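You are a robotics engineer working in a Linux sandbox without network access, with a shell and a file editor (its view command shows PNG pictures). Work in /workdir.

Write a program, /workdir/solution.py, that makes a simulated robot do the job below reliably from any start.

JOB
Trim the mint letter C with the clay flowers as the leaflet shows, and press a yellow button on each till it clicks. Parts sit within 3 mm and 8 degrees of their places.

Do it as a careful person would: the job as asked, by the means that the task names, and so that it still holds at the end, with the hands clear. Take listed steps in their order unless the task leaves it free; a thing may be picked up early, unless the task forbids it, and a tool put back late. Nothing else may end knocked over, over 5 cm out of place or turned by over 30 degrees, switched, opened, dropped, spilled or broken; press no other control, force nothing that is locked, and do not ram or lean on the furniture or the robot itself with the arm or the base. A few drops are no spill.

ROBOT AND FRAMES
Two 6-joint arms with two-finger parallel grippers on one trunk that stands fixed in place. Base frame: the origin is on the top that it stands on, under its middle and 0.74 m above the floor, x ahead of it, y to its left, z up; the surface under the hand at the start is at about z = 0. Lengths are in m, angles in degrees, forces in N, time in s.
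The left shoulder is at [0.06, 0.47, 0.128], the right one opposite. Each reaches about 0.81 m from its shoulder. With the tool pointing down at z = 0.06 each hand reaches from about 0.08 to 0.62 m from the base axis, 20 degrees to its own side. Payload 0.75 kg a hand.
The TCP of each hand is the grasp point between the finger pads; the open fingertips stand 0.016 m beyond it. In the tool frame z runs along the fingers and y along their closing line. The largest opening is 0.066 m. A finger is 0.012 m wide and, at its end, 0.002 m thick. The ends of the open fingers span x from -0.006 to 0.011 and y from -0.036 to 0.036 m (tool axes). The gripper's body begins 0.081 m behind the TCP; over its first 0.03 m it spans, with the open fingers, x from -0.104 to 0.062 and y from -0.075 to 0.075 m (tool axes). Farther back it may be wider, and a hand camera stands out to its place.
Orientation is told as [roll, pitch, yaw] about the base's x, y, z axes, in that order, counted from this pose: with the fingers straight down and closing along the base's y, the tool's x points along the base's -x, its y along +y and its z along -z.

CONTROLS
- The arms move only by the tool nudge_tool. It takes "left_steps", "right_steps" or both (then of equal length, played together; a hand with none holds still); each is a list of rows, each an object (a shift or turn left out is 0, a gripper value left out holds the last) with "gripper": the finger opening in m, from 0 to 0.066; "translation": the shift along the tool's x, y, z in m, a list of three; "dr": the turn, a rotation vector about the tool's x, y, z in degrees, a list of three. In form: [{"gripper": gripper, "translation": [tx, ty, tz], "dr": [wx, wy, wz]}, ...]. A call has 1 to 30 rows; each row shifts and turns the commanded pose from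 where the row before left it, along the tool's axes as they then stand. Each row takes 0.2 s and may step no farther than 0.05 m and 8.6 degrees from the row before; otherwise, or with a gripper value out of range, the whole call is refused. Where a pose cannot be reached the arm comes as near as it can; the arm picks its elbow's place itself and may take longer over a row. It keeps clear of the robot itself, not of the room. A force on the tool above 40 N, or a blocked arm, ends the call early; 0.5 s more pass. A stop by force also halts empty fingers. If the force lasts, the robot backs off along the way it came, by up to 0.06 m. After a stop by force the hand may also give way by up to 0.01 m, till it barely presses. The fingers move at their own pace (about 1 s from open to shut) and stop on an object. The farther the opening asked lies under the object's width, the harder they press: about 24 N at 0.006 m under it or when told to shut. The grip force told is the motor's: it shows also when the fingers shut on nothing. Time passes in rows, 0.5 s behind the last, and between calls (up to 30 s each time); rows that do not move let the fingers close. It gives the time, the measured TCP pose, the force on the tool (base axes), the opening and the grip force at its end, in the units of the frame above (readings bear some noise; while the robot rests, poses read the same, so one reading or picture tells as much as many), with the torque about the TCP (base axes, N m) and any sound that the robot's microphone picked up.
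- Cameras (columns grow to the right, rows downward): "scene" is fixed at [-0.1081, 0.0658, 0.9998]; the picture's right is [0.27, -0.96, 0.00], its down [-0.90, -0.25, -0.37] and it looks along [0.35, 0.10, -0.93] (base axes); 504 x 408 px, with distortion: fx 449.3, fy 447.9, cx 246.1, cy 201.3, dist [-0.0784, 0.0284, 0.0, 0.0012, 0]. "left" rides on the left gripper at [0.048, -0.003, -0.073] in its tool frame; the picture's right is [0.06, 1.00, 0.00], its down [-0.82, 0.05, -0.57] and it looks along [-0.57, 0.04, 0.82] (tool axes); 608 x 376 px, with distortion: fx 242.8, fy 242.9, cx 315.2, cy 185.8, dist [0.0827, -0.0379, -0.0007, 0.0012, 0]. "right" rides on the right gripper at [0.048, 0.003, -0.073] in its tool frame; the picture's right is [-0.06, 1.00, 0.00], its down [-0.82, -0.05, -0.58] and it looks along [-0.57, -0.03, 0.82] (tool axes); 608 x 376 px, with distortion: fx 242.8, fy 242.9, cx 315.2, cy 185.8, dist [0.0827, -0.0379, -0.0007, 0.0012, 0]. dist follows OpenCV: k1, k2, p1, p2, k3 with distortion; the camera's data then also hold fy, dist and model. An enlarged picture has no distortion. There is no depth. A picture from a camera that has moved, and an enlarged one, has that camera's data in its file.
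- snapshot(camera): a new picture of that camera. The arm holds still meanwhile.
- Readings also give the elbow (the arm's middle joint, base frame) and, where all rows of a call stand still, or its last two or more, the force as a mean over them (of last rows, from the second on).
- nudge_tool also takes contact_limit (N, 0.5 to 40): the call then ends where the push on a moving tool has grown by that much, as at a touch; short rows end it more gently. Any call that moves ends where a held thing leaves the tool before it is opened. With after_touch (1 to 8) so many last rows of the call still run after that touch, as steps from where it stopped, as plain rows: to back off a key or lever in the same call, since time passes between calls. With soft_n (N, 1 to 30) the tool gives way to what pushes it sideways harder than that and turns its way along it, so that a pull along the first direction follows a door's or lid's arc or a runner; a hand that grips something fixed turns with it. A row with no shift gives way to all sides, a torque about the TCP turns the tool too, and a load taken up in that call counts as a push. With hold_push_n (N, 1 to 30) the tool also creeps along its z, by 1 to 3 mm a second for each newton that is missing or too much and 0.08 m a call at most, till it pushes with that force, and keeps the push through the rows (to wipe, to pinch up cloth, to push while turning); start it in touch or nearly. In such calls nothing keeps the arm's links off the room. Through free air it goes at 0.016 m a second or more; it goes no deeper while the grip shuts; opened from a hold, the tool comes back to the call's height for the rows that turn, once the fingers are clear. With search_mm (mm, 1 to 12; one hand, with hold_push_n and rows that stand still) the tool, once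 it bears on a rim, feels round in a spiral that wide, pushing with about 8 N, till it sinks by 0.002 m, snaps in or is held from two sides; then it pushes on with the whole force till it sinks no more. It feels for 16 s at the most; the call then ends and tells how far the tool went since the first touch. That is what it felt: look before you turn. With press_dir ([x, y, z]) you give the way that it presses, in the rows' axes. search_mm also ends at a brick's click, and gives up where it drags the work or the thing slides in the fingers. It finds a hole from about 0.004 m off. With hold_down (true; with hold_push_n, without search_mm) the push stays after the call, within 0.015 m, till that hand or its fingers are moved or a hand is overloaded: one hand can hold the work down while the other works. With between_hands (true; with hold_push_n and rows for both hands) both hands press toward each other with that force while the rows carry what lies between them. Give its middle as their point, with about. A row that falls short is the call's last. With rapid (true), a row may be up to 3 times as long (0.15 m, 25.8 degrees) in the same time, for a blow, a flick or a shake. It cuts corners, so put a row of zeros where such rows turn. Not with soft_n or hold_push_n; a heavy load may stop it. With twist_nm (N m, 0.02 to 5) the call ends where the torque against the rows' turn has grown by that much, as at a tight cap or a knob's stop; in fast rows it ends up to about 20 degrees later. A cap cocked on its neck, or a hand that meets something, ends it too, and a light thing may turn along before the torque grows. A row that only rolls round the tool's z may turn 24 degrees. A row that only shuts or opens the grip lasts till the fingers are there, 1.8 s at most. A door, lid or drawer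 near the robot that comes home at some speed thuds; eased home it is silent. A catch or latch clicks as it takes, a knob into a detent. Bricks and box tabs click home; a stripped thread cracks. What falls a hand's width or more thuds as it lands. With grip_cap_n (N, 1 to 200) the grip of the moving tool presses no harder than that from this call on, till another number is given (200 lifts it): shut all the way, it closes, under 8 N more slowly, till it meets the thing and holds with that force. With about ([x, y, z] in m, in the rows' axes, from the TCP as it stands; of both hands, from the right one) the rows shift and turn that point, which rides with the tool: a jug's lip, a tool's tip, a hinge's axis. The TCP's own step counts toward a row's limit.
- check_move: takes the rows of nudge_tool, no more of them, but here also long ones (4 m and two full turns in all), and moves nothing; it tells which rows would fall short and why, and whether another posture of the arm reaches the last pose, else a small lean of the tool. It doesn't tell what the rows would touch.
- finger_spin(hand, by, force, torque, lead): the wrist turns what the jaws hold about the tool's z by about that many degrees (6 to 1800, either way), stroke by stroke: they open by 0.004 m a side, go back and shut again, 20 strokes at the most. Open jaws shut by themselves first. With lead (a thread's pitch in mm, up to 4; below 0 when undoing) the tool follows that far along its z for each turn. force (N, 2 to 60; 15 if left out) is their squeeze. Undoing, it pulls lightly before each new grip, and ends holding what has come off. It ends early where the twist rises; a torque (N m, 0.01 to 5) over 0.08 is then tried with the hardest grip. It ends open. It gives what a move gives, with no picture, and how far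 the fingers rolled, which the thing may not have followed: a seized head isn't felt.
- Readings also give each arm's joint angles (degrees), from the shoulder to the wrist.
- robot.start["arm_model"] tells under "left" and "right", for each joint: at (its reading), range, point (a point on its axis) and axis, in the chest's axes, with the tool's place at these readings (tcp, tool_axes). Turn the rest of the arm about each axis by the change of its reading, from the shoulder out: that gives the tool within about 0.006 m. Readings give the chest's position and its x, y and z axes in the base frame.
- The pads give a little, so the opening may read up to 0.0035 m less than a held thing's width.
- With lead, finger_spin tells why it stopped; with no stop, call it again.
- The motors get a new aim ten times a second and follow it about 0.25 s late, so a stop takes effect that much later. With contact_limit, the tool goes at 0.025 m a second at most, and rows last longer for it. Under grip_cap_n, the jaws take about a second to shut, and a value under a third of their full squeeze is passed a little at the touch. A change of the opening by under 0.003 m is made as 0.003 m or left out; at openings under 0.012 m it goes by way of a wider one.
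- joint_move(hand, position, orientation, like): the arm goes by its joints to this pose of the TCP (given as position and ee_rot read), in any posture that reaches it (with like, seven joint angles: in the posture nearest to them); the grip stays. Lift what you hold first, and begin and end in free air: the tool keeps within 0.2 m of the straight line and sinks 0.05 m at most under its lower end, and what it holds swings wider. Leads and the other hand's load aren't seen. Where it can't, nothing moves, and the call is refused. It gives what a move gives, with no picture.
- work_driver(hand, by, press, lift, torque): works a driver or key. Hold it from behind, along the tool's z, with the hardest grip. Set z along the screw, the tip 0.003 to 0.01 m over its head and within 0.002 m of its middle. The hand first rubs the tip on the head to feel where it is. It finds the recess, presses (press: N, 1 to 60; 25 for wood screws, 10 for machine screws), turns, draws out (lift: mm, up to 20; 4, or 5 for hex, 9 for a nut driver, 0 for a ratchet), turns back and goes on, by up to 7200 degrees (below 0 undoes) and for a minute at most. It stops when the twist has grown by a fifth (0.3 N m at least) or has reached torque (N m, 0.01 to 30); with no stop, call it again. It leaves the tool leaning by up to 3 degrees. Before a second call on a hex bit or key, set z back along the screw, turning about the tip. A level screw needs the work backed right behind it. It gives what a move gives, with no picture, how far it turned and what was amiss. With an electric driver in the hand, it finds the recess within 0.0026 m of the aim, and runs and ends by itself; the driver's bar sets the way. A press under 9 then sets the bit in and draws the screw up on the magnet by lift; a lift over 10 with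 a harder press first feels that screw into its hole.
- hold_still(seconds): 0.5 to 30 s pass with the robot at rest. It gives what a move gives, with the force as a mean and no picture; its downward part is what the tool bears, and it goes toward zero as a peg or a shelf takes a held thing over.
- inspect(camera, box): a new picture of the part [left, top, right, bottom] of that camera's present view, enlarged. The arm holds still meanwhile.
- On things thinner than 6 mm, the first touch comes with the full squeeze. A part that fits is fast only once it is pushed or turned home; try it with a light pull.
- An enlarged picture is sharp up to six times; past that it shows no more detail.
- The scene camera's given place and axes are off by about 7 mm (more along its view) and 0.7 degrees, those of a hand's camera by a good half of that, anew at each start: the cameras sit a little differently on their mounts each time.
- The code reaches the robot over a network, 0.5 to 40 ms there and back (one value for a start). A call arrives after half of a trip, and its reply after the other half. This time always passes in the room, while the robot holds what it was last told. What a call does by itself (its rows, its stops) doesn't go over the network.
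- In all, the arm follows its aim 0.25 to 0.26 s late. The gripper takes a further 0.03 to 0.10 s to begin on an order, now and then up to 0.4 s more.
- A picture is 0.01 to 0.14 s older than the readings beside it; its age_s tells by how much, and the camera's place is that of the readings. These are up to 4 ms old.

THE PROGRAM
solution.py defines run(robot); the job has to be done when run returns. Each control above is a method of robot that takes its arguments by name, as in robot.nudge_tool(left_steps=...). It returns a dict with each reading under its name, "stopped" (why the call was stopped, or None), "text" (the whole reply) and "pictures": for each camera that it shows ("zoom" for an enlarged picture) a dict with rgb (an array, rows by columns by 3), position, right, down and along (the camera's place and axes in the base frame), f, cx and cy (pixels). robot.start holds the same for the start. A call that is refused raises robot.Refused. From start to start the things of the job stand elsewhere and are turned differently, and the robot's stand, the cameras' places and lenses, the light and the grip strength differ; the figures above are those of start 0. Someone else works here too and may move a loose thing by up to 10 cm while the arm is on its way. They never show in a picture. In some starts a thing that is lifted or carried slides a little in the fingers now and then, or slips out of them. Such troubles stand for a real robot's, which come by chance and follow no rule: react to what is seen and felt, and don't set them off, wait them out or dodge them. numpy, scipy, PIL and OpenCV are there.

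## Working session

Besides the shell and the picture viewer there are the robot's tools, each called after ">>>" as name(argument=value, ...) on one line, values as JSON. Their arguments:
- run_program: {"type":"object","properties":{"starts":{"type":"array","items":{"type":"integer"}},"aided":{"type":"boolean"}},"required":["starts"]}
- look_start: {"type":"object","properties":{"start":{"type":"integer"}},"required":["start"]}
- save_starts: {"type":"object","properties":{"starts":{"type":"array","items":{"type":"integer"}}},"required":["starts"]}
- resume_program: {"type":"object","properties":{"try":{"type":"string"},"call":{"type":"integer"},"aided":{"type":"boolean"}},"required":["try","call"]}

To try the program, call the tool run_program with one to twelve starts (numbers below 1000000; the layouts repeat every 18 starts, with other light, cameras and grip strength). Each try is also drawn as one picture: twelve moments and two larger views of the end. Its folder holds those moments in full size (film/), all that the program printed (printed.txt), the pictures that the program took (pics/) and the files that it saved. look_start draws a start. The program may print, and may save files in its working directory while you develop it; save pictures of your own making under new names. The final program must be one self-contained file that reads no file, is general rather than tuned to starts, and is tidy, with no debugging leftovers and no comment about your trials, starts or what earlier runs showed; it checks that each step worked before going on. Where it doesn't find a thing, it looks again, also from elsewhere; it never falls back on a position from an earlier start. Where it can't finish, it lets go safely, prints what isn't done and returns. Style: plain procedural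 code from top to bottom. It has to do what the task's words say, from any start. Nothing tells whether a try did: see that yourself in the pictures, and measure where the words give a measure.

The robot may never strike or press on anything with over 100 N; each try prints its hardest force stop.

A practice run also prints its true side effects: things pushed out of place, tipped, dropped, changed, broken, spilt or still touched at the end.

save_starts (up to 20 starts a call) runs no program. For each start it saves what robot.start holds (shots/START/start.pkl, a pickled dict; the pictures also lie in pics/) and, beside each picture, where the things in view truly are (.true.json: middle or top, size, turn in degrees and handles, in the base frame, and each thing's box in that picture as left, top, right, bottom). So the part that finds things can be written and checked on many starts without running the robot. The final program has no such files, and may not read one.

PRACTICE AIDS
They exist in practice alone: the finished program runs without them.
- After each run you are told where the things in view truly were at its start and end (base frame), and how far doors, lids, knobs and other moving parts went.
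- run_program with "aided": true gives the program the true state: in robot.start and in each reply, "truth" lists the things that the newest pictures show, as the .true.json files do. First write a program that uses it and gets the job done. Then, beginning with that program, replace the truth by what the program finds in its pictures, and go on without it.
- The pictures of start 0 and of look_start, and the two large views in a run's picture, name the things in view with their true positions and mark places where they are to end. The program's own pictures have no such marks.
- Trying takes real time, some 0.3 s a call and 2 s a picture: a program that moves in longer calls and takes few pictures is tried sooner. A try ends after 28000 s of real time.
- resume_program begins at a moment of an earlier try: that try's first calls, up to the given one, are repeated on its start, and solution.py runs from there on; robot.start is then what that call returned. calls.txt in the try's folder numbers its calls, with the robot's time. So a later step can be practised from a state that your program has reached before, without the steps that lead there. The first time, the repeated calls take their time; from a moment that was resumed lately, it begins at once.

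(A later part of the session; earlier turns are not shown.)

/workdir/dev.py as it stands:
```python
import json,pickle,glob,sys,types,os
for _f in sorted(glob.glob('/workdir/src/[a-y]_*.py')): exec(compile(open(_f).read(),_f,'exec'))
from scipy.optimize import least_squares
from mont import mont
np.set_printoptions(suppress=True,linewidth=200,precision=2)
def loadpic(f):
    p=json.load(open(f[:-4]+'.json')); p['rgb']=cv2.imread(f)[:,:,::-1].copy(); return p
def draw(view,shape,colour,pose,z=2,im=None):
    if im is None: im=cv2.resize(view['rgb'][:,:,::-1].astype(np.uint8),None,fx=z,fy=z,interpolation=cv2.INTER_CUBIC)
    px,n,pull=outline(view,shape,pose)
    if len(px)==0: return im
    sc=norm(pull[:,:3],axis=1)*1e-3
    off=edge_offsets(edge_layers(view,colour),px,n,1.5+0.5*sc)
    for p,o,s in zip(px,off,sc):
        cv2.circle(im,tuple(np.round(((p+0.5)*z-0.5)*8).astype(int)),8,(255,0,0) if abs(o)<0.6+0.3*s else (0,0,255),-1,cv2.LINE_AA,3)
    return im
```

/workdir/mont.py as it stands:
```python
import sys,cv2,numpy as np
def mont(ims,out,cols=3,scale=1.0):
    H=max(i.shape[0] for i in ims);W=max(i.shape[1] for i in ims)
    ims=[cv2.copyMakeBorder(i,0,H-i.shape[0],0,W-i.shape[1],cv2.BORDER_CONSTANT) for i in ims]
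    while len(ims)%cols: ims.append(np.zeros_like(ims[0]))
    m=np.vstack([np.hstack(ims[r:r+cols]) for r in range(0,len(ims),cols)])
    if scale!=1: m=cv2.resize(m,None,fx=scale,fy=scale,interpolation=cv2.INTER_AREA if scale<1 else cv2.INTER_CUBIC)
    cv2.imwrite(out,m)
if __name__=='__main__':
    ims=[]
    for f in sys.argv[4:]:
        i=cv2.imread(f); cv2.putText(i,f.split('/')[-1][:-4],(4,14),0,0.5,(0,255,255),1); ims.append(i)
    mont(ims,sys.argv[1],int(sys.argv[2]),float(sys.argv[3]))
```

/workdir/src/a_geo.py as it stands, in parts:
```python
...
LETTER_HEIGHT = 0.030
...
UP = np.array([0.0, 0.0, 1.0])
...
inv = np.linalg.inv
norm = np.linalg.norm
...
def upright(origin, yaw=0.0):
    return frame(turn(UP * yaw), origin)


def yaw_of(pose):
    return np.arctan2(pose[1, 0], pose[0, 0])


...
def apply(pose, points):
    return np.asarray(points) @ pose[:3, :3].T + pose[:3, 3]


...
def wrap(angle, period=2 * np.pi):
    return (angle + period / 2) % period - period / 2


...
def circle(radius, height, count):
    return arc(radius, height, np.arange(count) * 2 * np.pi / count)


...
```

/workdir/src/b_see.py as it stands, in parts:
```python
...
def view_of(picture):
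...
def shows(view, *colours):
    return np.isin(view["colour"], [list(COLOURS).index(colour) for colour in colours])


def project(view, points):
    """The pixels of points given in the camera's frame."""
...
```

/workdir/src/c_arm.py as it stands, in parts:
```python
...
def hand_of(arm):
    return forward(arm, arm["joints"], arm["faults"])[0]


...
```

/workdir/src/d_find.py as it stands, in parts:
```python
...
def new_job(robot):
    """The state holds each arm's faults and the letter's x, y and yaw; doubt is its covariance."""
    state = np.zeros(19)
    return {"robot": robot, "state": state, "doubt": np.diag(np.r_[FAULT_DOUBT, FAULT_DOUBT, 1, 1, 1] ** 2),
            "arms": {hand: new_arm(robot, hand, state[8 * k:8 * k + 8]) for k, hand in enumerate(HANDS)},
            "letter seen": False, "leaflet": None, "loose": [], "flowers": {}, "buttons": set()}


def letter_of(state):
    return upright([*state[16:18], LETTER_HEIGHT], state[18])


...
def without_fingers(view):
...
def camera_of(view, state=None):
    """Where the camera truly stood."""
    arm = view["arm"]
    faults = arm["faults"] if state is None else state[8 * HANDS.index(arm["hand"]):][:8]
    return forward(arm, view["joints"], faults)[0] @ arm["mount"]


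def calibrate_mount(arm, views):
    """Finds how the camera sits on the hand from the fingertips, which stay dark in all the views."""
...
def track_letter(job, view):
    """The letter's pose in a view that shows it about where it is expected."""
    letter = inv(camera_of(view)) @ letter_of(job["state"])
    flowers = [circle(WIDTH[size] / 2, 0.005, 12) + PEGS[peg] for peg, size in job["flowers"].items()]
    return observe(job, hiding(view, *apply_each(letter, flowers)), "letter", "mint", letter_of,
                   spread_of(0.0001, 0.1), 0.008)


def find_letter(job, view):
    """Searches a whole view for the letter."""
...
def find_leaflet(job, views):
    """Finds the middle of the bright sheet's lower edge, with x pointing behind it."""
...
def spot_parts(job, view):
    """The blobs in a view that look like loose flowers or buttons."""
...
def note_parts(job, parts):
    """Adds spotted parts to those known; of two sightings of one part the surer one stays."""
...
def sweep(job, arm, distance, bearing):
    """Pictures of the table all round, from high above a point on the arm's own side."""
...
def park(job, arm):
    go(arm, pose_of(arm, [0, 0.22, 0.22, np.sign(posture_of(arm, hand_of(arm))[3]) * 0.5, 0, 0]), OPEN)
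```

>>> run_program(starts=[0,1,2,3,4,5], aided=true)

```text
start 0: the program ran to its end; ended at 57 s after 30 calls; force stops 0; side effects: none; picture: runs/009_start0/film.png
truly, at the start (base frame, m): pegged cee letter middle [0.35, 0.059, 0.024], turned -90.0 degrees; large clay flower middle [0.285, -0.233, 0.005], turned 111.0 degrees; small clay flower middle [0.429, 0.267, 0.005], turned 32.0 degrees; large clay flower middle [0.182, 0.059, 0.005], turned -80.0 degrees; small clay flower middle [0.313, -0.133, 0.005], turned 3.0 degrees; large clay flower middle [0.079, -0.195, 0.005], turned -42.0 degrees; small clay flower middle [0.197, 0.373, 0.005], turned 74.0 degrees; flower button middle [0.294, -0.059, 0.007], turned 125.0 degrees; flower button middle [0.434, 0.391, 0.007], turned 96.0 degrees; flower button middle [0.486, 0.036, 0.007], turned -67.0 degrees; flower button middle [0.408, -0.086, 0.007], turned 137.0 degrees; flower button middle [0.511, -0.199, 0.007], turned -127.0 degrees; flower button middle [0.341, 0.161, 0.007], turned -3.0 degrees; leaflet middle [0.619, 0.056, 0.133], turned -92.0 degrees
truly, at the end (base frame, m): pegged cee letter middle [0.35, 0.059, 0.024], turned -90.0 degrees; large clay flower middle [0.285, -0.233, 0.005], turned 111.0 degrees; small clay flower middle [0.429, 0.267, 0.005], turned 32.0 degrees; large clay flower middle [0.182, 0.059, 0.005], turned -80.0 degrees; small clay flower middle [0.313, -0.133, 0.005], turned 3.0 degrees; large clay flower middle [0.079, -0.195, 0.005], turned -42.0 degrees; small clay flower middle [0.197, 0.373, 0.005], turned 74.0 degrees; flower button middle [0.294, -0.059, 0.007], turned 125.0 degrees; flower button middle [0.434,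 0.391, 0.007], turned 96.0 degrees; flower button middle [0.486, 0.036, 0.007], turned -67.0 degrees; flower button middle [0.408, -0.086, 0.007], turned 137.0 degrees; flower button middle [0.511, -0.199, 0.007], turned -127.0 degrees; flower button middle [0.341, 0.161, 0.007], turned -3.0 degrees

start 1: the program ran to its end; ended at 56 s after 30 calls; force stops 0; side effects: none; picture: runs/009_start1/film.png
truly, at the start (base frame, m): pegged cee letter middle [0.24, -0.087, 0.024], turned -97.0 degrees; large clay flower middle [-0.029, -0.291, 0.005], turned -152.0 degrees; small clay flower middle [0.275, 0.137, 0.005], turned -168.0 degrees; large clay flower middle [0.132, 0.288, 0.005], turned -94.0 degrees; small clay flower middle [0.096, -0.205, 0.005], turned -68.0 degrees; large clay flower middle [0.106, 0.053, 0.005], turned -170.0 degrees; small clay flower middle [0.245, 0.243, 0.005], turned -132.0 degrees; flower button middle [0.209, 0.028, 0.007], turned -98.0 degrees; flower button middle [-0.012, 0.076, 0.007], turned 93.0 degrees; flower button middle [0.095, -0.128, 0.007], turned 84.0 degrees; flower button middle [0.2, 0.081, 0.007], turned -41.0 degrees; flower button middle [0.051, -0.074, 0.007], turned 60.0 degrees; flower button middle [0.058, -0.275, 0.007], turned 83.0 degrees; leaflet middle [0.506, -0.064, 0.133], turned -90.0 degrees
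truly, at the end (base frame, m): pegged cee letter middle [0.24, -0.087, 0.024], turned -97.0 degrees; large clay flower middle [-0.029, -0.291, 0.005], turned -152.0 degrees; small clay flower middle [0.275, 0.137, 0.005], turned -168.0 degrees; large clay flower middle [0.132, 0.288, 0.005], turned -94.0 degrees; small clay flower middle [0.096, -0.205, 0.005], turned -68.0 degrees; large clay flower middle [0.106, 0.053, 0.005], turned -170.0 degrees; small clay flower middle [0.245, 0.243, 0.005], turned -132.0 degrees; flower button middle [0.209, 0.028, 0.007], turned -98.0 degrees; flower button middle [-0.012, 0.076, 0.007], turned 93.0 degrees; flower button middle [0.095, -0.128, 0.007], turned 84.0 degrees; flower button middle [0.2, 0.081, 0.007], turned -41.0 degrees; flower button middle [0.051, -0.074, 0.007], turned 60.0 degrees; flower button middle [0.058, -0.275, 0.007], turned 83.0 degrees

start 2: the program ran to its end; ended at 57 s after 30 calls; force stops 0; side effects: none; picture: runs/009_start2/film.png
truly, at the start (base frame, m): pegged cee letter middle [0.264, -0.025, 0.024], turned -91.0 degrees; large clay flower middle [0.184, -0.303, 0.005], turned -112.0 degrees; small clay flower middle [0.223, 0.093, 0.005], turned -73.0 degrees; large clay flower middle [0.111, 0.048, 0.005], turned 39.0 degrees; small clay flower middle [0.416, -0.201, 0.005], turned -55.0 degrees; large clay flower middle [0.17, -0.214, 0.005], turned -8.0 degrees; small clay flower middle [0.079, -0.071, 0.005], turned -152.0 degrees; flower button middle [0.122, 0.25, 0.007], turned 162.0 degrees; flower button middle [0.276, 0.208, 0.007], turned 61.0 degrees; flower button middle [0.17, 0.152, 0.007], turned -110.0 degrees; flower button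 middle [0.108, -0.019, 0.007], turned -50.0 degrees; flower button middle [0.102, -0.274, 0.007], turned 154.0 degrees; flower button middle [0.111, -0.19, 0.007], turned -39.0 degrees; leaflet middle [0.559, 0.024, 0.133], turned -89.0 degrees
truly, at the end (base frame, m): pegged cee letter middle [0.264, -0.025, 0.024], turned -91.0 degrees; large clay flower middle [0.184, -0.303, 0.005], turned -112.0 degrees; small clay flower middle [0.223, 0.093, 0.005], turned -73.0 degrees; large clay flower middle [0.111, 0.048, 0.005], turned 39.0 degrees; small clay flower middle [0.416, -0.201, 0.005], turned -55.0 degrees; large clay flower middle [0.17, -0.214, 0.005], turned -8.0 degrees; small clay flower middle [0.079, -0.071, 0.005], turned -152.0 degrees; flower button middle [0.122, 0.25, 0.007], turned 162.0 degrees; flower button middle [0.276, 0.208, 0.007], turned 61.0 degrees; flower button middle [0.17, 0.152, 0.007], turned -110.0 degrees; flower button middle [0.108, -0.019, 0.007], turned -50.0 degrees; flower button middle [0.102, -0.274, 0.007], turned 154.0 degrees; flower button middle [0.111, -0.19, 0.007], turned -39.0 degrees

start 3: the program ran to its end; ended at 56 s after 30 calls; force stops 0; side effects: none; picture: runs/009_start3/film.png
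truly, at the start (base frame, m): pegged cee letter middle [0.311, -0.026, 0.024], turned -91.0 degrees; large clay flower middle [0.471, -0.159, 0.005], turned -23.0 degrees; small clay flower middle [0.121, -0.002, 0.005], turned 21.0 degrees; large clay flower middle [0.195, 0.101, 0.005], turned -4.0 degrees; small clay flower middle [0.437, -0.259, 0.005], turned -59.0 degrees; large clay flower middle [0.194, -0.304, 0.005], turned -134.0 degrees; small clay flower middle [0.347, 0.252, 0.005], turned -17.0 degrees; flower button middle [0.28, 0.083, 0.007], turned -96.0 degrees; flower button middle [0.402, 0.191, 0.007], turned -177.0 degrees; flower button middle [0.256, -0.139, 0.007], turned 71.0 degrees; flower button middle [0.203, -0.161, 0.007], turned -170.0 degrees; flower button middle [0.324, -0.305, 0.007], turned -98.0 degrees; flower button middle [0.291, -0.241, 0.007], turned -137.0 degrees; leaflet middle [0.613, 0.134, 0.133], turned -90.0 degrees
truly, at the end (base frame, m): pegged cee letter middle [0.311, -0.026, 0.024], turned -91.0 degrees; large clay flower middle [0.471, -0.159, 0.005], turned -23.0 degrees; small clay flower middle [0.121, -0.002, 0.005], turned 21.0 degrees; large clay flower middle [0.195, 0.101, 0.005], turned -4.0 degrees; small clay flower middle [0.437, -0.259, 0.005], turned -59.0 degrees; large clay flower middle [0.194, -0.304, 0.005], turned -134.0 degrees; small clay flower middle [0.347, 0.252, 0.005], turned -17.0 degrees; flower button middle [0.28, 0.083, 0.007], turned -96.0 degrees; flower button middle [0.402, 0.191, 0.007], turned -177.0 degrees; flower button middle [0.256, -0.139, 0.007], turned 71.0 degrees; flower button middle [0.203, -0.161, 0.007], turned -170.0 degrees; flower button middle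 [0.291, -0.241, 0.007], turned -137.0 degrees

start 4: the program ran to its end; ended at 56 s after 30 calls; force stops 0; side effects: none; picture: runs/009_start4/film.png
truly, at the start (base frame, m): pegged cee letter middle [0.316, -0.067, 0.024], turned -160.0 degrees; large clay flower middle [0.338, -0.352, 0.005], turned -86.0 degrees; small clay flower middle [0.376, 0.235, 0.005], turned 52.0 degrees; large clay flower middle [0.245, 0.203, 0.005], turned 122.0 degrees; small clay flower middle [0.309, -0.231, 0.005], turned -87.0 degrees; large clay flower middle [0.214, -0.339, 0.005], turned -111.0 degrees; small clay flower middle [0.175, 0.007, 0.005], turned -50.0 degrees; flower button middle [0.432, 0.247, 0.007], turned -20.0 degrees; flower button middle [0.146, 0.056, 0.007], turned -11.0 degrees; flower button middle [0.353, 0.089, 0.007], turned 41.0 degrees; flower button middle [0.217, 0.087, 0.007], turned 84.0 degrees; flower button middle [0.163, -0.213, 0.007], turned 77.0 degrees; flower button middle [0.29, -0.278, 0.007], turned -117.0 degrees; leaflet middle [0.583, -0.102, 0.133], turned -85.0 degrees
truly, at the end (base frame, m): pegged cee letter middle [0.316, -0.067, 0.024], turned -160.0 degrees; large clay flower middle [0.338, -0.352, 0.005], turned -86.0 degrees; small clay flower middle [0.376, 0.235, 0.005], turned 52.0 degrees; large clay flower middle [0.245, 0.203, 0.005], turned 122.0 degrees; small clay flower middle [0.309, -0.231, 0.005], turned -87.0 degrees; large clay flower middle [0.214, -0.339, 0.005], turned -111.0 degrees; small clay flower middle [0.175, 0.007, 0.005], turned -50.0 degrees; flower button middle [0.432, 0.247, 0.007], turned -20.0 degrees; flower button middle [0.146, 0.056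, 0.007], turned -11.0 degrees; flower button middle [0.353, 0.089, 0.007], turned 41.0 degrees; flower button middle [0.217, 0.087, 0.007], turned 84.0 degrees; flower button middle [0.163, -0.213, 0.007], turned 77.0 degrees; flower button middle [0.29, -0.278, 0.007], turned -117.0 degrees

start 5: the program ran to its end; ended at 56 s after 30 calls; force stops 0; side effects: none; picture: runs/009_start5/film.png
truly, at the start (base frame, m): pegged cee letter middle [0.249, -0.045, 0.024], turned -80.0 degrees; large clay flower middle [0.316, -0.39, 0.005], turned 72.0 degrees; small clay flower middle [0.084, -0.173, 0.005], turned 50.0 degrees; large clay flower middle [0.318, 0.142, 0.005], turned 71.0 degrees; small clay flower middle [0.192, -0.275, 0.005], turned 0.0 degrees; large clay flower middle [0.424, -0.411, 0.005], turned 3.0 degrees; small clay flower middle [0.196, 0.104, 0.005], turned -40.0 degrees; flower button middle [0.252, 0.092, 0.007], turned -35.0 degrees; flower button middle [0.41, 0.11, 0.007], turned -7.0 degrees; flower button middle [0.327, 0.211, 0.007], turned 63.0 degrees; flower button middle [0.187, -0.208, 0.007], turned 56.0 degrees; flower button middle [0.391, -0.093, 0.007], turned 64.0 degrees; flower button middle [0.094, -0.308, 0.007], turned -41.0 degrees; leaflet middle [0.588, 0.021, 0.133], turned -86.0 degrees
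truly, at the end (base frame, m): pegged cee letter middle [0.249, -0.045, 0.024], turned -80.0 degrees; large clay flower middle [0.316, -0.39, 0.005], turned 72.0 degrees; small clay flower middle [0.084, -0.173, 0.005], turned 50.0 degrees; large clay flower middle [0.318, 0.142, 0.005], turned 71.0 degrees; small clay flower middle [0.192, -0.275, 0.005], turned 0.0 degrees; large clay flower middle [0.424, -0.411, 0.005], turned 3.0 degrees; small clay flower middle [0.196, 0.104, 0.005], turned -40.0 degrees; flower button middle [0.252, 0.092, 0.007], turned -35.0 degrees; flower button middle [0.41, 0.11, 0.007], turned -7.0 degrees; flower button middle [0.327, 0.211, 0.007], turned 63.0 degrees; flower button middle [0.187, -0.208, 0.007], turned 56.0 degrees; flower button middle [0.391, -0.093, 0.007], turned 64.0 degrees; flower button middle [0.094, -0.308, 0.007], turned -41.0 degrees
```

```bash
cd /workdir && cat >> dev.py <<'EOF'
def load_log(d):
    log=pickle.load(open(d+'/log.pkl','rb')); files=sorted(glob.glob(d+'/pics/*.png'),key=lambda f:(int(os.path.basename(f).split('_')[0]),f)); k=0
    for i,(n,kw,r) in enumerate(log):
        for c in sorted(r.get('pictures') or {}):
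            if k<len(files):
                assert files[k].endswith(c+'.png'),(files[k],c,i); r['pictures'][c]['file']=files[k]; k+=1
    return log
def with_rgb(r):
    for p in (r.get('pictures') or {}).values():
        if 'rgb' not in p: p['rgb']=cv2.imread(p['file'])[:,:,::-1].copy()
    return r
class Done(BaseException): pass
class Replay:
    def __init__(s,d,upto=10**9):
        s.log=load_log(d); s.start=with_rgb(s.log[0][2]); s.n=0; s.Refused=KeyError; s.upto=upto; s.truth=s.start.get('truth'); s.notes=[]; s.last=s.start
    def __getattr__(s,name):
        def call(**kw):
            s.n+=1
            if s.n>=len(s.log) or s.n>s.upto or s.log[s.n][0]!=name: raise Done(s.n,name)
            r=with_rgb(s.log[s.n][2])
            if r.get('truth') is not None: s.truth=r['truth']
            if 'left_position' in r: s.last=r
            return r
        return call
    def save(s): pass
EOF
cat > s1.py <<'EOF'
from dev import *
import time
for d in sys.argv[1:]:
    robot=Replay(d); job=new_job(robot); L,R=job['arms'].values(); t0=time.time()
    for arm in sorted((L,R),key=lambda a:-abs(hand_of(a)[1,3])): park(job,arm)
    views=[]
    for arm in (L,R):
        v=sweep(job,arm,0.33,0.9); park(job,arm); ok=calibrate_mount(arm,v); views+=[without_fingers(w) for w in v]
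        if not ok: print('MOUNT FAILED')
    t1=time.time()
    res=[]
    for v in sorted(views,key=lambda v:-(shows(v,'mint')&(v['clear']>0)).sum()):
        f=track_letter(job,v) if job['letter seen'] else None
        res.append('t' if f is not None else 'f' if (shows(v,'mint').sum()>2000 and find_letter(job,v) is not None) else '-')
    t2=time.time(); sc=find_leaflet(job,views); t3=time.time()
    for v in views: note_parts(job,spot_parts(job,v))
    t4=time.time()
    th=robot.start['truth']; let=[t for t in th if 'letter' in t['name']][0]; lf=[t for t in th if 'leaflet' in t['name']][0]
    a=np.radians(lf['yaw']+90); e=np.array(lf['centre'][:2])-0.0965*np.array([np.cos(a),np.sin(a)])
    print(d,''.join(res),'letter err',(job['state'][16:18]-let['centre'][:2])*1e3,np.degrees(wrap(job['state'][18]-np.radians(let['yaw']))).round(1),'leaflet',round(sc,2),(job['leaflet'][:2,3]-e)*1e3,np.degrees(yaw_of(job['leaflet'])-a).round(1),'t',np.diff([t0,t1,t2,t3,t4]))
    print('   faults',np.degrees(job['state'][:16]).round(1))
    P=[t for t in th if 'flower' in t['name']]; used=set(); errs=[]
    for p in job['loose']:
        dd=[norm(p['place'][:2]-t['centre'][:2]) for t in P]; i=int(np.argmin(dd))
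        if dd[i]<0.025 and p['kind'] in P[i]['name'] and i not in used: used.add(i); errs.append((round(dd[i]*1e3),round(p['doubt'],1)))
        else: print('   FALSE',p,round(dd[i]*1e3),P[i]['name'])
    print('  ',' '.join(f'{a}/{b}' for a,b in errs),'MISSED',[(t['name'],t['centre']) for i,t in enumerate(P) if i not in used])
EOF
python3 s1.py runs/009_*
```

```text
runs/009_start0 -fttttt----- letter err [-5.87  1.83] 0.4 leaflet 1.81 [-4.56  6.63] 0.5 t [0.83 2.98 0.85 0.52]
   faults [-0.2  0.1  0.3 -1.7  2.6 -3.4  0.4  0.1 -0.   0.8 -0.7  0.3  1.8 -3.5 -0.  -0.2]
   FALSE {'kind': 'large', 'colour': 'white', 'place': array([ 0.07, -0.19,  0.  ]), 'doubt': np.float64(0.604127238797658)} 11 large clay flower
   FALSE {'kind': 'large', 'colour': 'white', 'place': array([-0.1 ,  0.28,  0.  ]), 'doubt': np.float64(0.9563852218861684)} 316 small clay flower
   9/0.3 10/0.3 13/0.5 12/0.3 12/0.4 7/0.3 8/0.3 7/0.3 7/0.7 7/0.6 8/0.5 6/0.4 MISSED []
runs/009_start1 f-tttt------ letter err [-3.77  7.56] 0.0 leaflet 1.42 [-3.5  0. ] 1.5 t [0.75 7.39 0.87 0.56]
   faults [ 0.   0.   0.   0.   0.   0.   0.   0.  -0.4  1.1 -0.9  1.9  1.9 -0.6  0.4 -0.2]
   FALSE {'kind': 'button', 'colour': 'yellow', 'place': array([-0.04,  0.05,  0.  ]), 'doubt': np.float64(0.4984210487590529)} 41 flower button
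   FALSE {'kind': 'small', 'colour': 'white', 'place': array([ 0.08, -0.26,  0.  ]), 'doubt': np.float64(0.6308681726316234)} 24 flower button
   FALSE {'kind': 'large', 'colour': 'purple', 'place': array([0.11, 0.28, 0.  ]), 'doubt': np.float64(0.37865759544935673)} 25 large clay flower
   FALSE {'kind': 'button', 'colour': 'yellow', 'place': array([ 0.03, -0.11,  0.  ]), 'doubt': np.float64(0.5349100318708958)} 46 flower button
   FALSE {'kind': 'button', 'colour': 'yellow', 'place': array([ 0.08, -0.17,  0.  ]), 'doubt': np.float64(0.6481469324311111)} 41 small clay flower
   FALSE {'kind': 'button', 'colour': 'yellow', 'place': array([ 0.04, -0.34,  0.  ]), 'doubt': np.float64(0.7686325274168284)} 72 flower button
   FALSE {'kind': 'button', 'colour': 'yellow', 'place': array([0.2 , 0.03, 0.  ]), 'doubt': np.float64(0.33640516334289655)} 9 flower button
   17/0.2 19/0.3 21/0.4 16/0.3 4/0.4 9/0.4 3/0.4 7/0.4 5/0.5 9/0.5 MISSED [('large clay flower', [0.132, 0.288, 0.005]), ('flower button', [-0.012, 0.076, 0.007])]
runs/009_start2 f-ttt------- letter err [-19.5   -2.67] 4.8 leaflet 0.9 [-22.51   7.68] 5.0 t [ 0.85 10.76  0.99  0.56]
   faults [ 0.   0.   0.   0.   0.   0.   0.   0.  -0.1 -0.2  0.6  1.   0.9 -0.9 -0.5  0.1]
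   FALSE {'kind': 'small', 'colour': 'white', 'place': array([0.39, 0.58, 0.  ]), 'doubt': np.float64(0.973565035672996)} 388 flower button
   FALSE {'kind': 'small', 'colour': 'white', 'place': array([0.7 , 0.35, 0.  ]), 'doubt': np.float64(0.5406237439010183)} 448 flower button
   FALSE {'kind': 'small', 'colour': 'white', 'place': array([ 0.42, -0.25,  0.  ]), 'doubt': np.float64(0.6048535156481645)} 54 small clay flower
   FALSE {'kind': 'small', 'colour': 'purple', 'place': array([ 0.06, -0.09,  0.  ]), 'doubt': np.float64(0.39904377872199737)} 28 small clay flower
   FALSE {'kind': 'button', 'colour': 'yellow', 'place': array([ 0.08, -0.04,  0.  ]), 'doubt': np.float64(0.38427507922126203)} 29 flower button
   FALSE {'kind': 'button', 'colour': 'yellow', 'place': array([ 0.08, -0.31,  0.  ]), 'doubt': np.float64(1.0194804955297547)} 38 flower button
   FALSE {'kind': 'small', 'colour': 'white', 'place': array([-0.14,  0.56,  0.  ]), 'doubt': np.float64(0.5426910971307212)} 409 flower button
   FALSE {'kind': 'large', 'colour': 'white', 'place': array([ 0.18, -0.31,  0.  ]), 'doubt': np.float64(0.3629050021647738)} 10 large clay flower
   FALSE {'kind': 'small', 'colour': 'pink', 'place': array([0.19, 0.08, 0.  ]), 'doubt': np.float64(0.3877305520524815)} 35 small clay flower
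   FALSE {'kind': 'button', 'colour': 'yellow', 'place': array([0.23, 0.2 , 0.  ]), 'doubt': np.float64(0.665398907589758)} 43 flower button
   FALSE {'kind': 'button', 'colour': 'yellow', 'place': array([0.13, 0.14, 0.  ]), 'doubt': np.float64(0.5758906002186513)} 42 flower button
   FALSE {'kind': 'button', 'colour': 'yellow', 'place': array([0.08, 0.23, 0.  ]), 'doubt': np.float64(0.6605878268141336)} 47 flower button
   14/0.3 15/0.2 17/0.3 11/0.3 14/0.3 13/0.3 15/0.4 19/0.3 16/0.3 11/0.4 MISSED [('small clay flower', [0.079, -0.071, 0.005]), ('flower button', [0.108, -0.019, 0.007])]
runs/009_start3 -fttttt-t--- letter err [1.88 5.7 ] -1.5 leaflet 1.8 [1.5 2. ] -1.5 t [0.84 5.3  0.97 0.57]
   faults [-0.3 -0.4  0.9 -1.1 -2.5 -4.  -0.3  0.2  0.6  0.5 -0.3  1.2 -0.2  1.2  0.5 -0.1]
   FALSE {'kind': 'small', 'colour': 'white', 'place': array([-0.13,  0.18,  0.  ]), 'doubt': np.float64(0.574501837556789)} 311 small clay flower
   4/0.3 2/0.3 7/0.3 7/0.3 6/0.3 9/0.3 5/0.4 8/0.3 11/0.3 6/0.2 6/0.4 7/0.3 MISSED []
runs/009_start4 fttt--tt---- letter err [-8.21 24.35] 2.3 leaflet 1.47 [-10.87  24.41] 4.0 t [0.83 5.7  1.47 0.84]
   faults [-0.4  3.7 -2.6  1.   3.6  1.3  0.1 -0.6  2.2  2.4 -2.1  1.7 -1.1 -4.1 -0.1 -0.5]
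   FALSE {'kind': 'small', 'colour': 'pink', 'place': array([0.35, 0.24, 0.  ]), 'doubt': np.float64(0.2642380629569586)} 26 small clay flower
   FALSE {'kind': 'button', 'colour': 'yellow', 'place': array([0.4 , 0.25, 0.  ]), 'doubt': np.float64(0.2816229070922153)} 30 flower button
   FALSE {'kind': 'button', 'colour': 'yellow', 'place': array([0.2 , 0.11, 0.  ]), 'doubt': np.float64(0.41071675670402863)} 27 flower button
   FALSE {'kind': 'button', 'colour': 'yellow', 'place': array([0.13, 0.07, 0.  ]), 'doubt': np.float64(0.45347362136771324)} 23 flower button
   20/0.3 16/0.3 11/0.3 14/0.3 22/0.3 24/0.3 24/0.3 20/0.3 15/0.3 19/0.5 MISSED [('small clay flower', [0.376, 0.235, 0.005]), ('flower button', [0.432, 0.247, 0.007])]
runs/009_start5 -ft-tttt---- letter err [3.83 1.43] -0.5 leaflet 1.77 [6.26 1.73] -1.0 t [1.1  7.47 1.01 0.6 ]
   faults [ 0.6 -0.4  0.3 -0.3 -2.2  0.6 -0.   0.1 -1.2  1.6 -1.3  0.1  2.2 -0.1  0.6 -0.3]
   FALSE {'kind': 'small', 'colour': 'white', 'place': array([0.73, 0.36, 0.  ]), 'doubt': np.float64(0.8047001635631369)} 404 flower button
   FALSE {'kind': 'small', 'colour': 'white', 'place': array([-0.14,  0.17,  0.  ]), 'doubt': np.float64(0.5896805234474899)} 347 small clay flower
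   3/0.3 3/0.3 4/0.4 4/0.3 2/0.3 0/0.3 4/0.3 3/0.4 2/0.2 1/0.3 3/0.4 1/0.4 MISSED []
```

```bash
cd /workdir && ls runs/009_start1/pics/*.png | sed 's#.*/##' | tr '\n' ' '; python3 mont.py v/a.png 3 1 $(ls runs/009_start1/pics/*_right.png | tail -6) runs/009_start3/pics/000_scene.png runs/009_start5/pics/000_scene.png shots/15/pics/000_scene.png
```

```text
000_left.png 000_right.png 000_scene.png 007_left.png 010_left.png 012_left.png 015_left.png 017_left.png 020_left.png 024_right.png 027_right.png 029_right.png 032_right.png 034_right.png 037_right.png 
```

View /workdir/v/a.png

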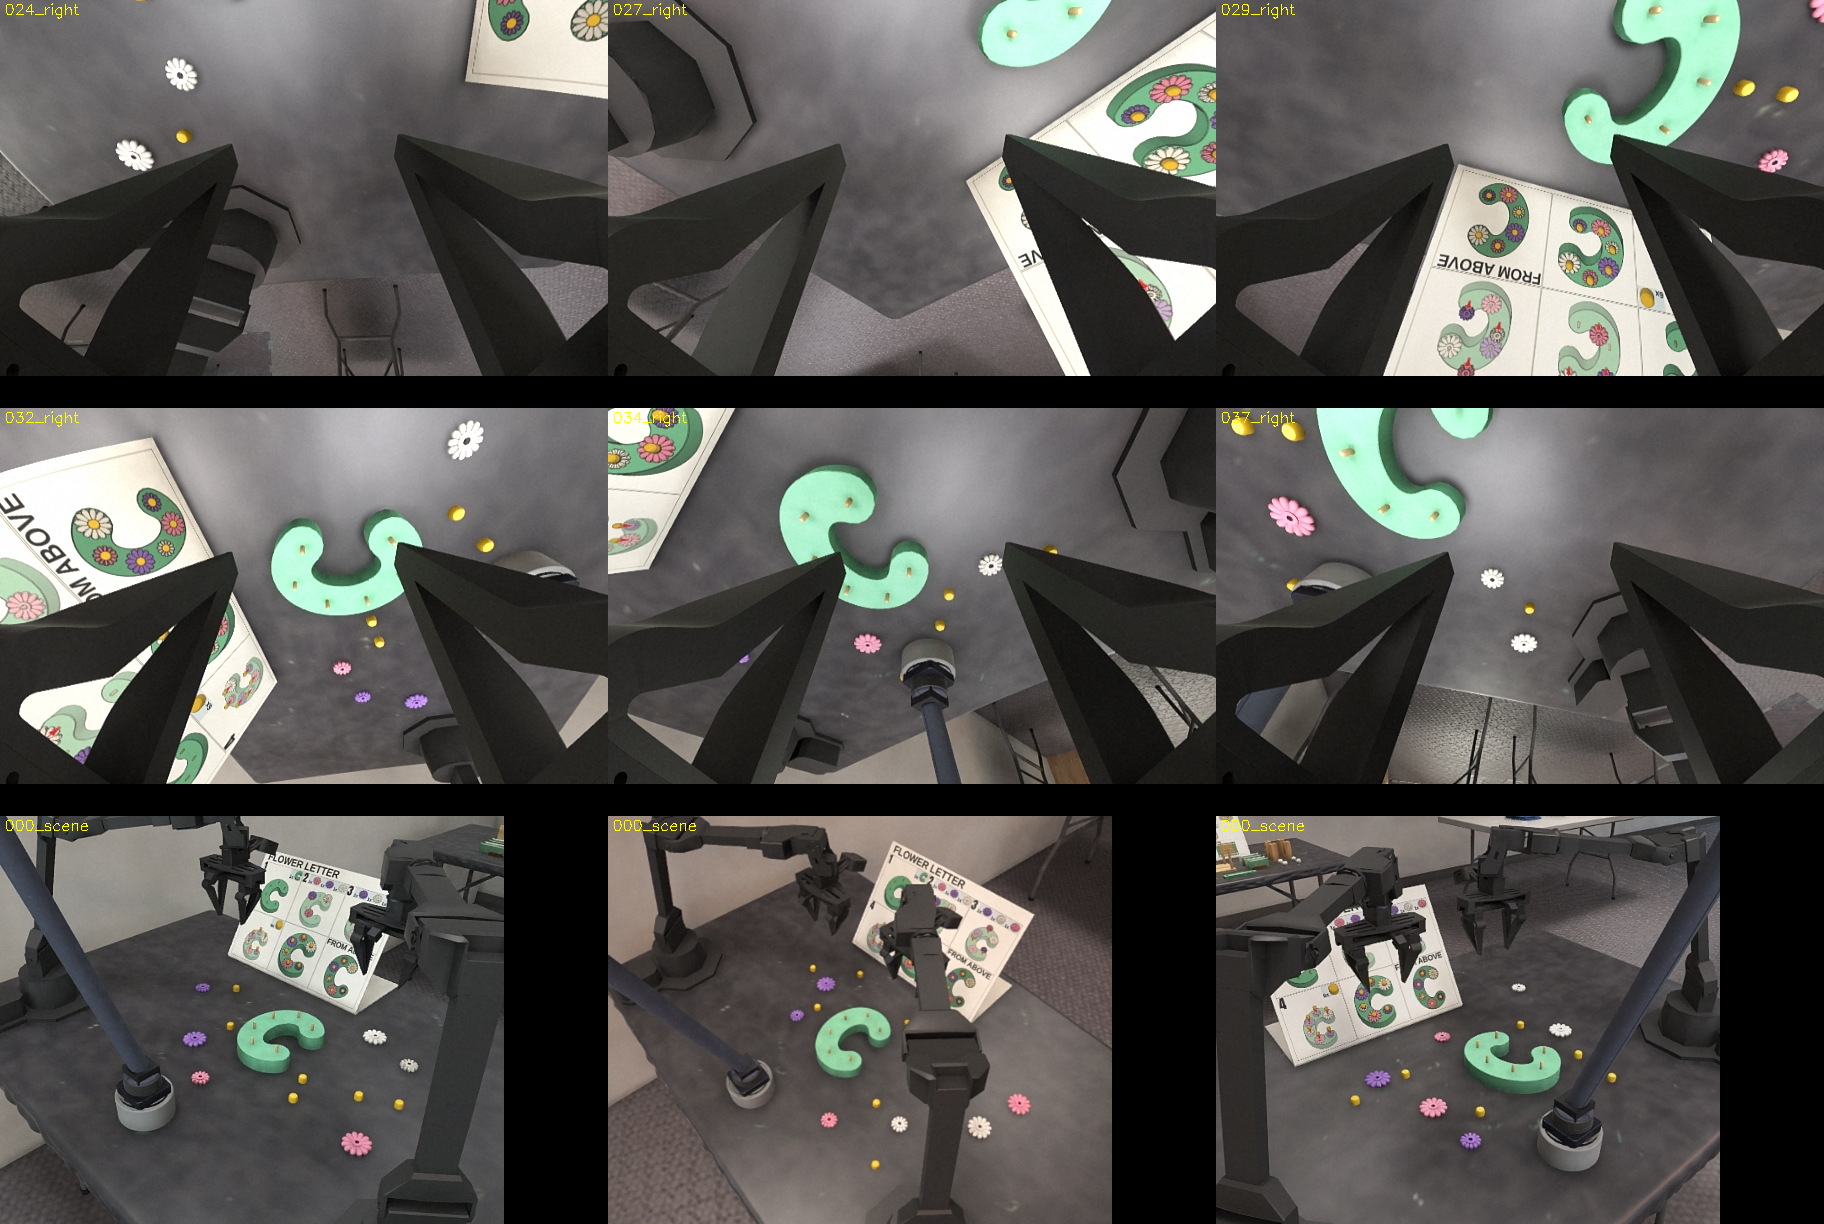

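```bash
cd /workdir && cat > f5.py <<'EOF'
from dev import *
def plane(f,a,b):
    v=view_of(loadpic(f)); K=np.array([[v['focus'][0],0,v['centre'][0]],[0,v['focus'][1],v['centre'][1]],[0,0,1]])
    r=np.c_[cv2.undistortPoints(np.array([[a],[b]],float),K,np.array(v['dist'],float))[:,0],[1,1]]@v['camera'][:3,:3].T
    n=np.cross(*r); n/=norm(n); return n,n@v['camera'][:3,3]
A=plane('runs/009_start3/pics/000_scene.png',(136,243),(8,40)); B=plane('shots/15/pics/000_scene.png',(366,272),(490,68))
for z in (0.05,0.1,0.2,0.3,0.4): print(z,np.linalg.solve([A[0],B[0],UP],[A[1],B[1],z])*1e3)
v=view_of(loadpic('shots/15/pics/000_scene.png')); im=cv2.resize(v['rgb'][:,:,::-1].astype(np.uint8),None,fx=2,fy=2)
for c in (circle(.04,0,40),circle(.04,.035,40),circle(.03,.08,40),circle(.1,0,40)+[.06,-.47,0],circle(.06,.08,40)+[.06,-.47,0]):
    cv2.polylines(im,[(project(v,apply(inv(v['camera']),c))*2).astype(np.int32)],True,(0,255,255))
cv2.imwrite('v/a.png',im[200:,500:])
EOF
python3 f5.py
```

```text
0.05 [ 12.69 -33.56  50.  ]
0.1 [ -4.34 -32.47 100.  ]
0.2 [-38.39 -30.29 200.  ]
0.3 [-72.45 -28.1  300.  ]
0.4 [-106.5   -25.92  400.  ]
```

View /workdir/v/a.png

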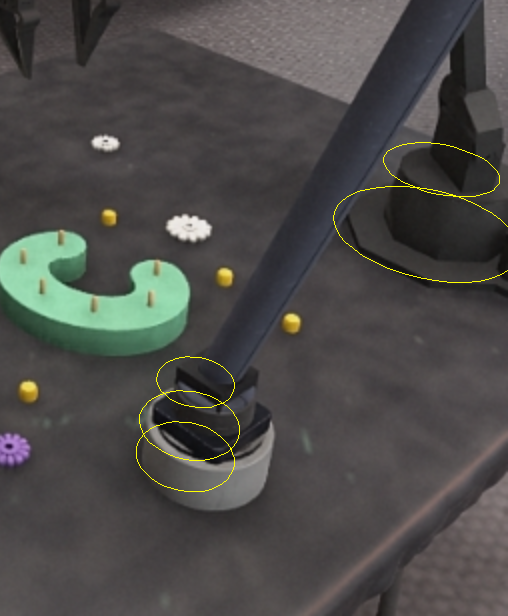

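```bash
cd /workdir && cat > s2.py <<'EOF'
from dev import *
ims=[]
for d in sys.argv[1:]:
    robot=Replay(d); job=new_job(robot); L,R=job['arms'].values()
    for arm in sorted((L,R),key=lambda a:-abs(hand_of(a)[1,3])): park(job,arm)
    views=[]
    for arm in (L,R):
        v=sweep(job,arm,0.33,0.9); park(job,arm); ok=calibrate_mount(arm,v); views+=[without_fingers(w) for w in v]
    let=[t for t in robot.start['truth'] if 'letter' in t['name']][0]
    job['doubt'][:16,:16]=np.diag(np.radians([.5,.7,.7,1.5,2.5,3,.7,.7]*2)**2)
    for v in sorted(views,key=lambda v:-(shows(v,'mint')&(v['clear']>0)).sum()):
        f=track_letter(job,v) if job['letter seen'] else None
        if f is None and shows(v,'mint').sum()>2000: find_letter(job,v)
    fix=letter_of(job['state'])@inv(upright(let['centre'][:2]+[LETTER_HEIGHT],np.radians(let['yaw'])))
    for vs in (views[:6],views[6:]):
        P=[project(v,apply(inv(camera_of(v)),np.array([0,0,0.05]))) for v in vs]; k=np.argmin([abs(p[0]-315)+abs(p[1]-250) for p in P]); v=vs[k]
        im=cv2.resize(v['rgb'][:,:,::-1].astype(np.uint8),None,fx=2,fy=2)
        for c in (circle(.04,0,40),circle(.04,.035,40),np.array([[0,0,0.07],[-0.1,0,0.37]])):
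            cv2.polylines(im,[(project(v,apply(inv(camera_of(v))@fix,c))*2).astype(np.int32)],True,(0,255,255))
        x,y=(P[k]*2).astype(int); ims.append(im[max(0,y-120):y+200,max(0,x-140):x+140])
mont(ims,'v/a.png',6)
EOF
python3 s2.py runs/009_*
```

```text
(no output)
```

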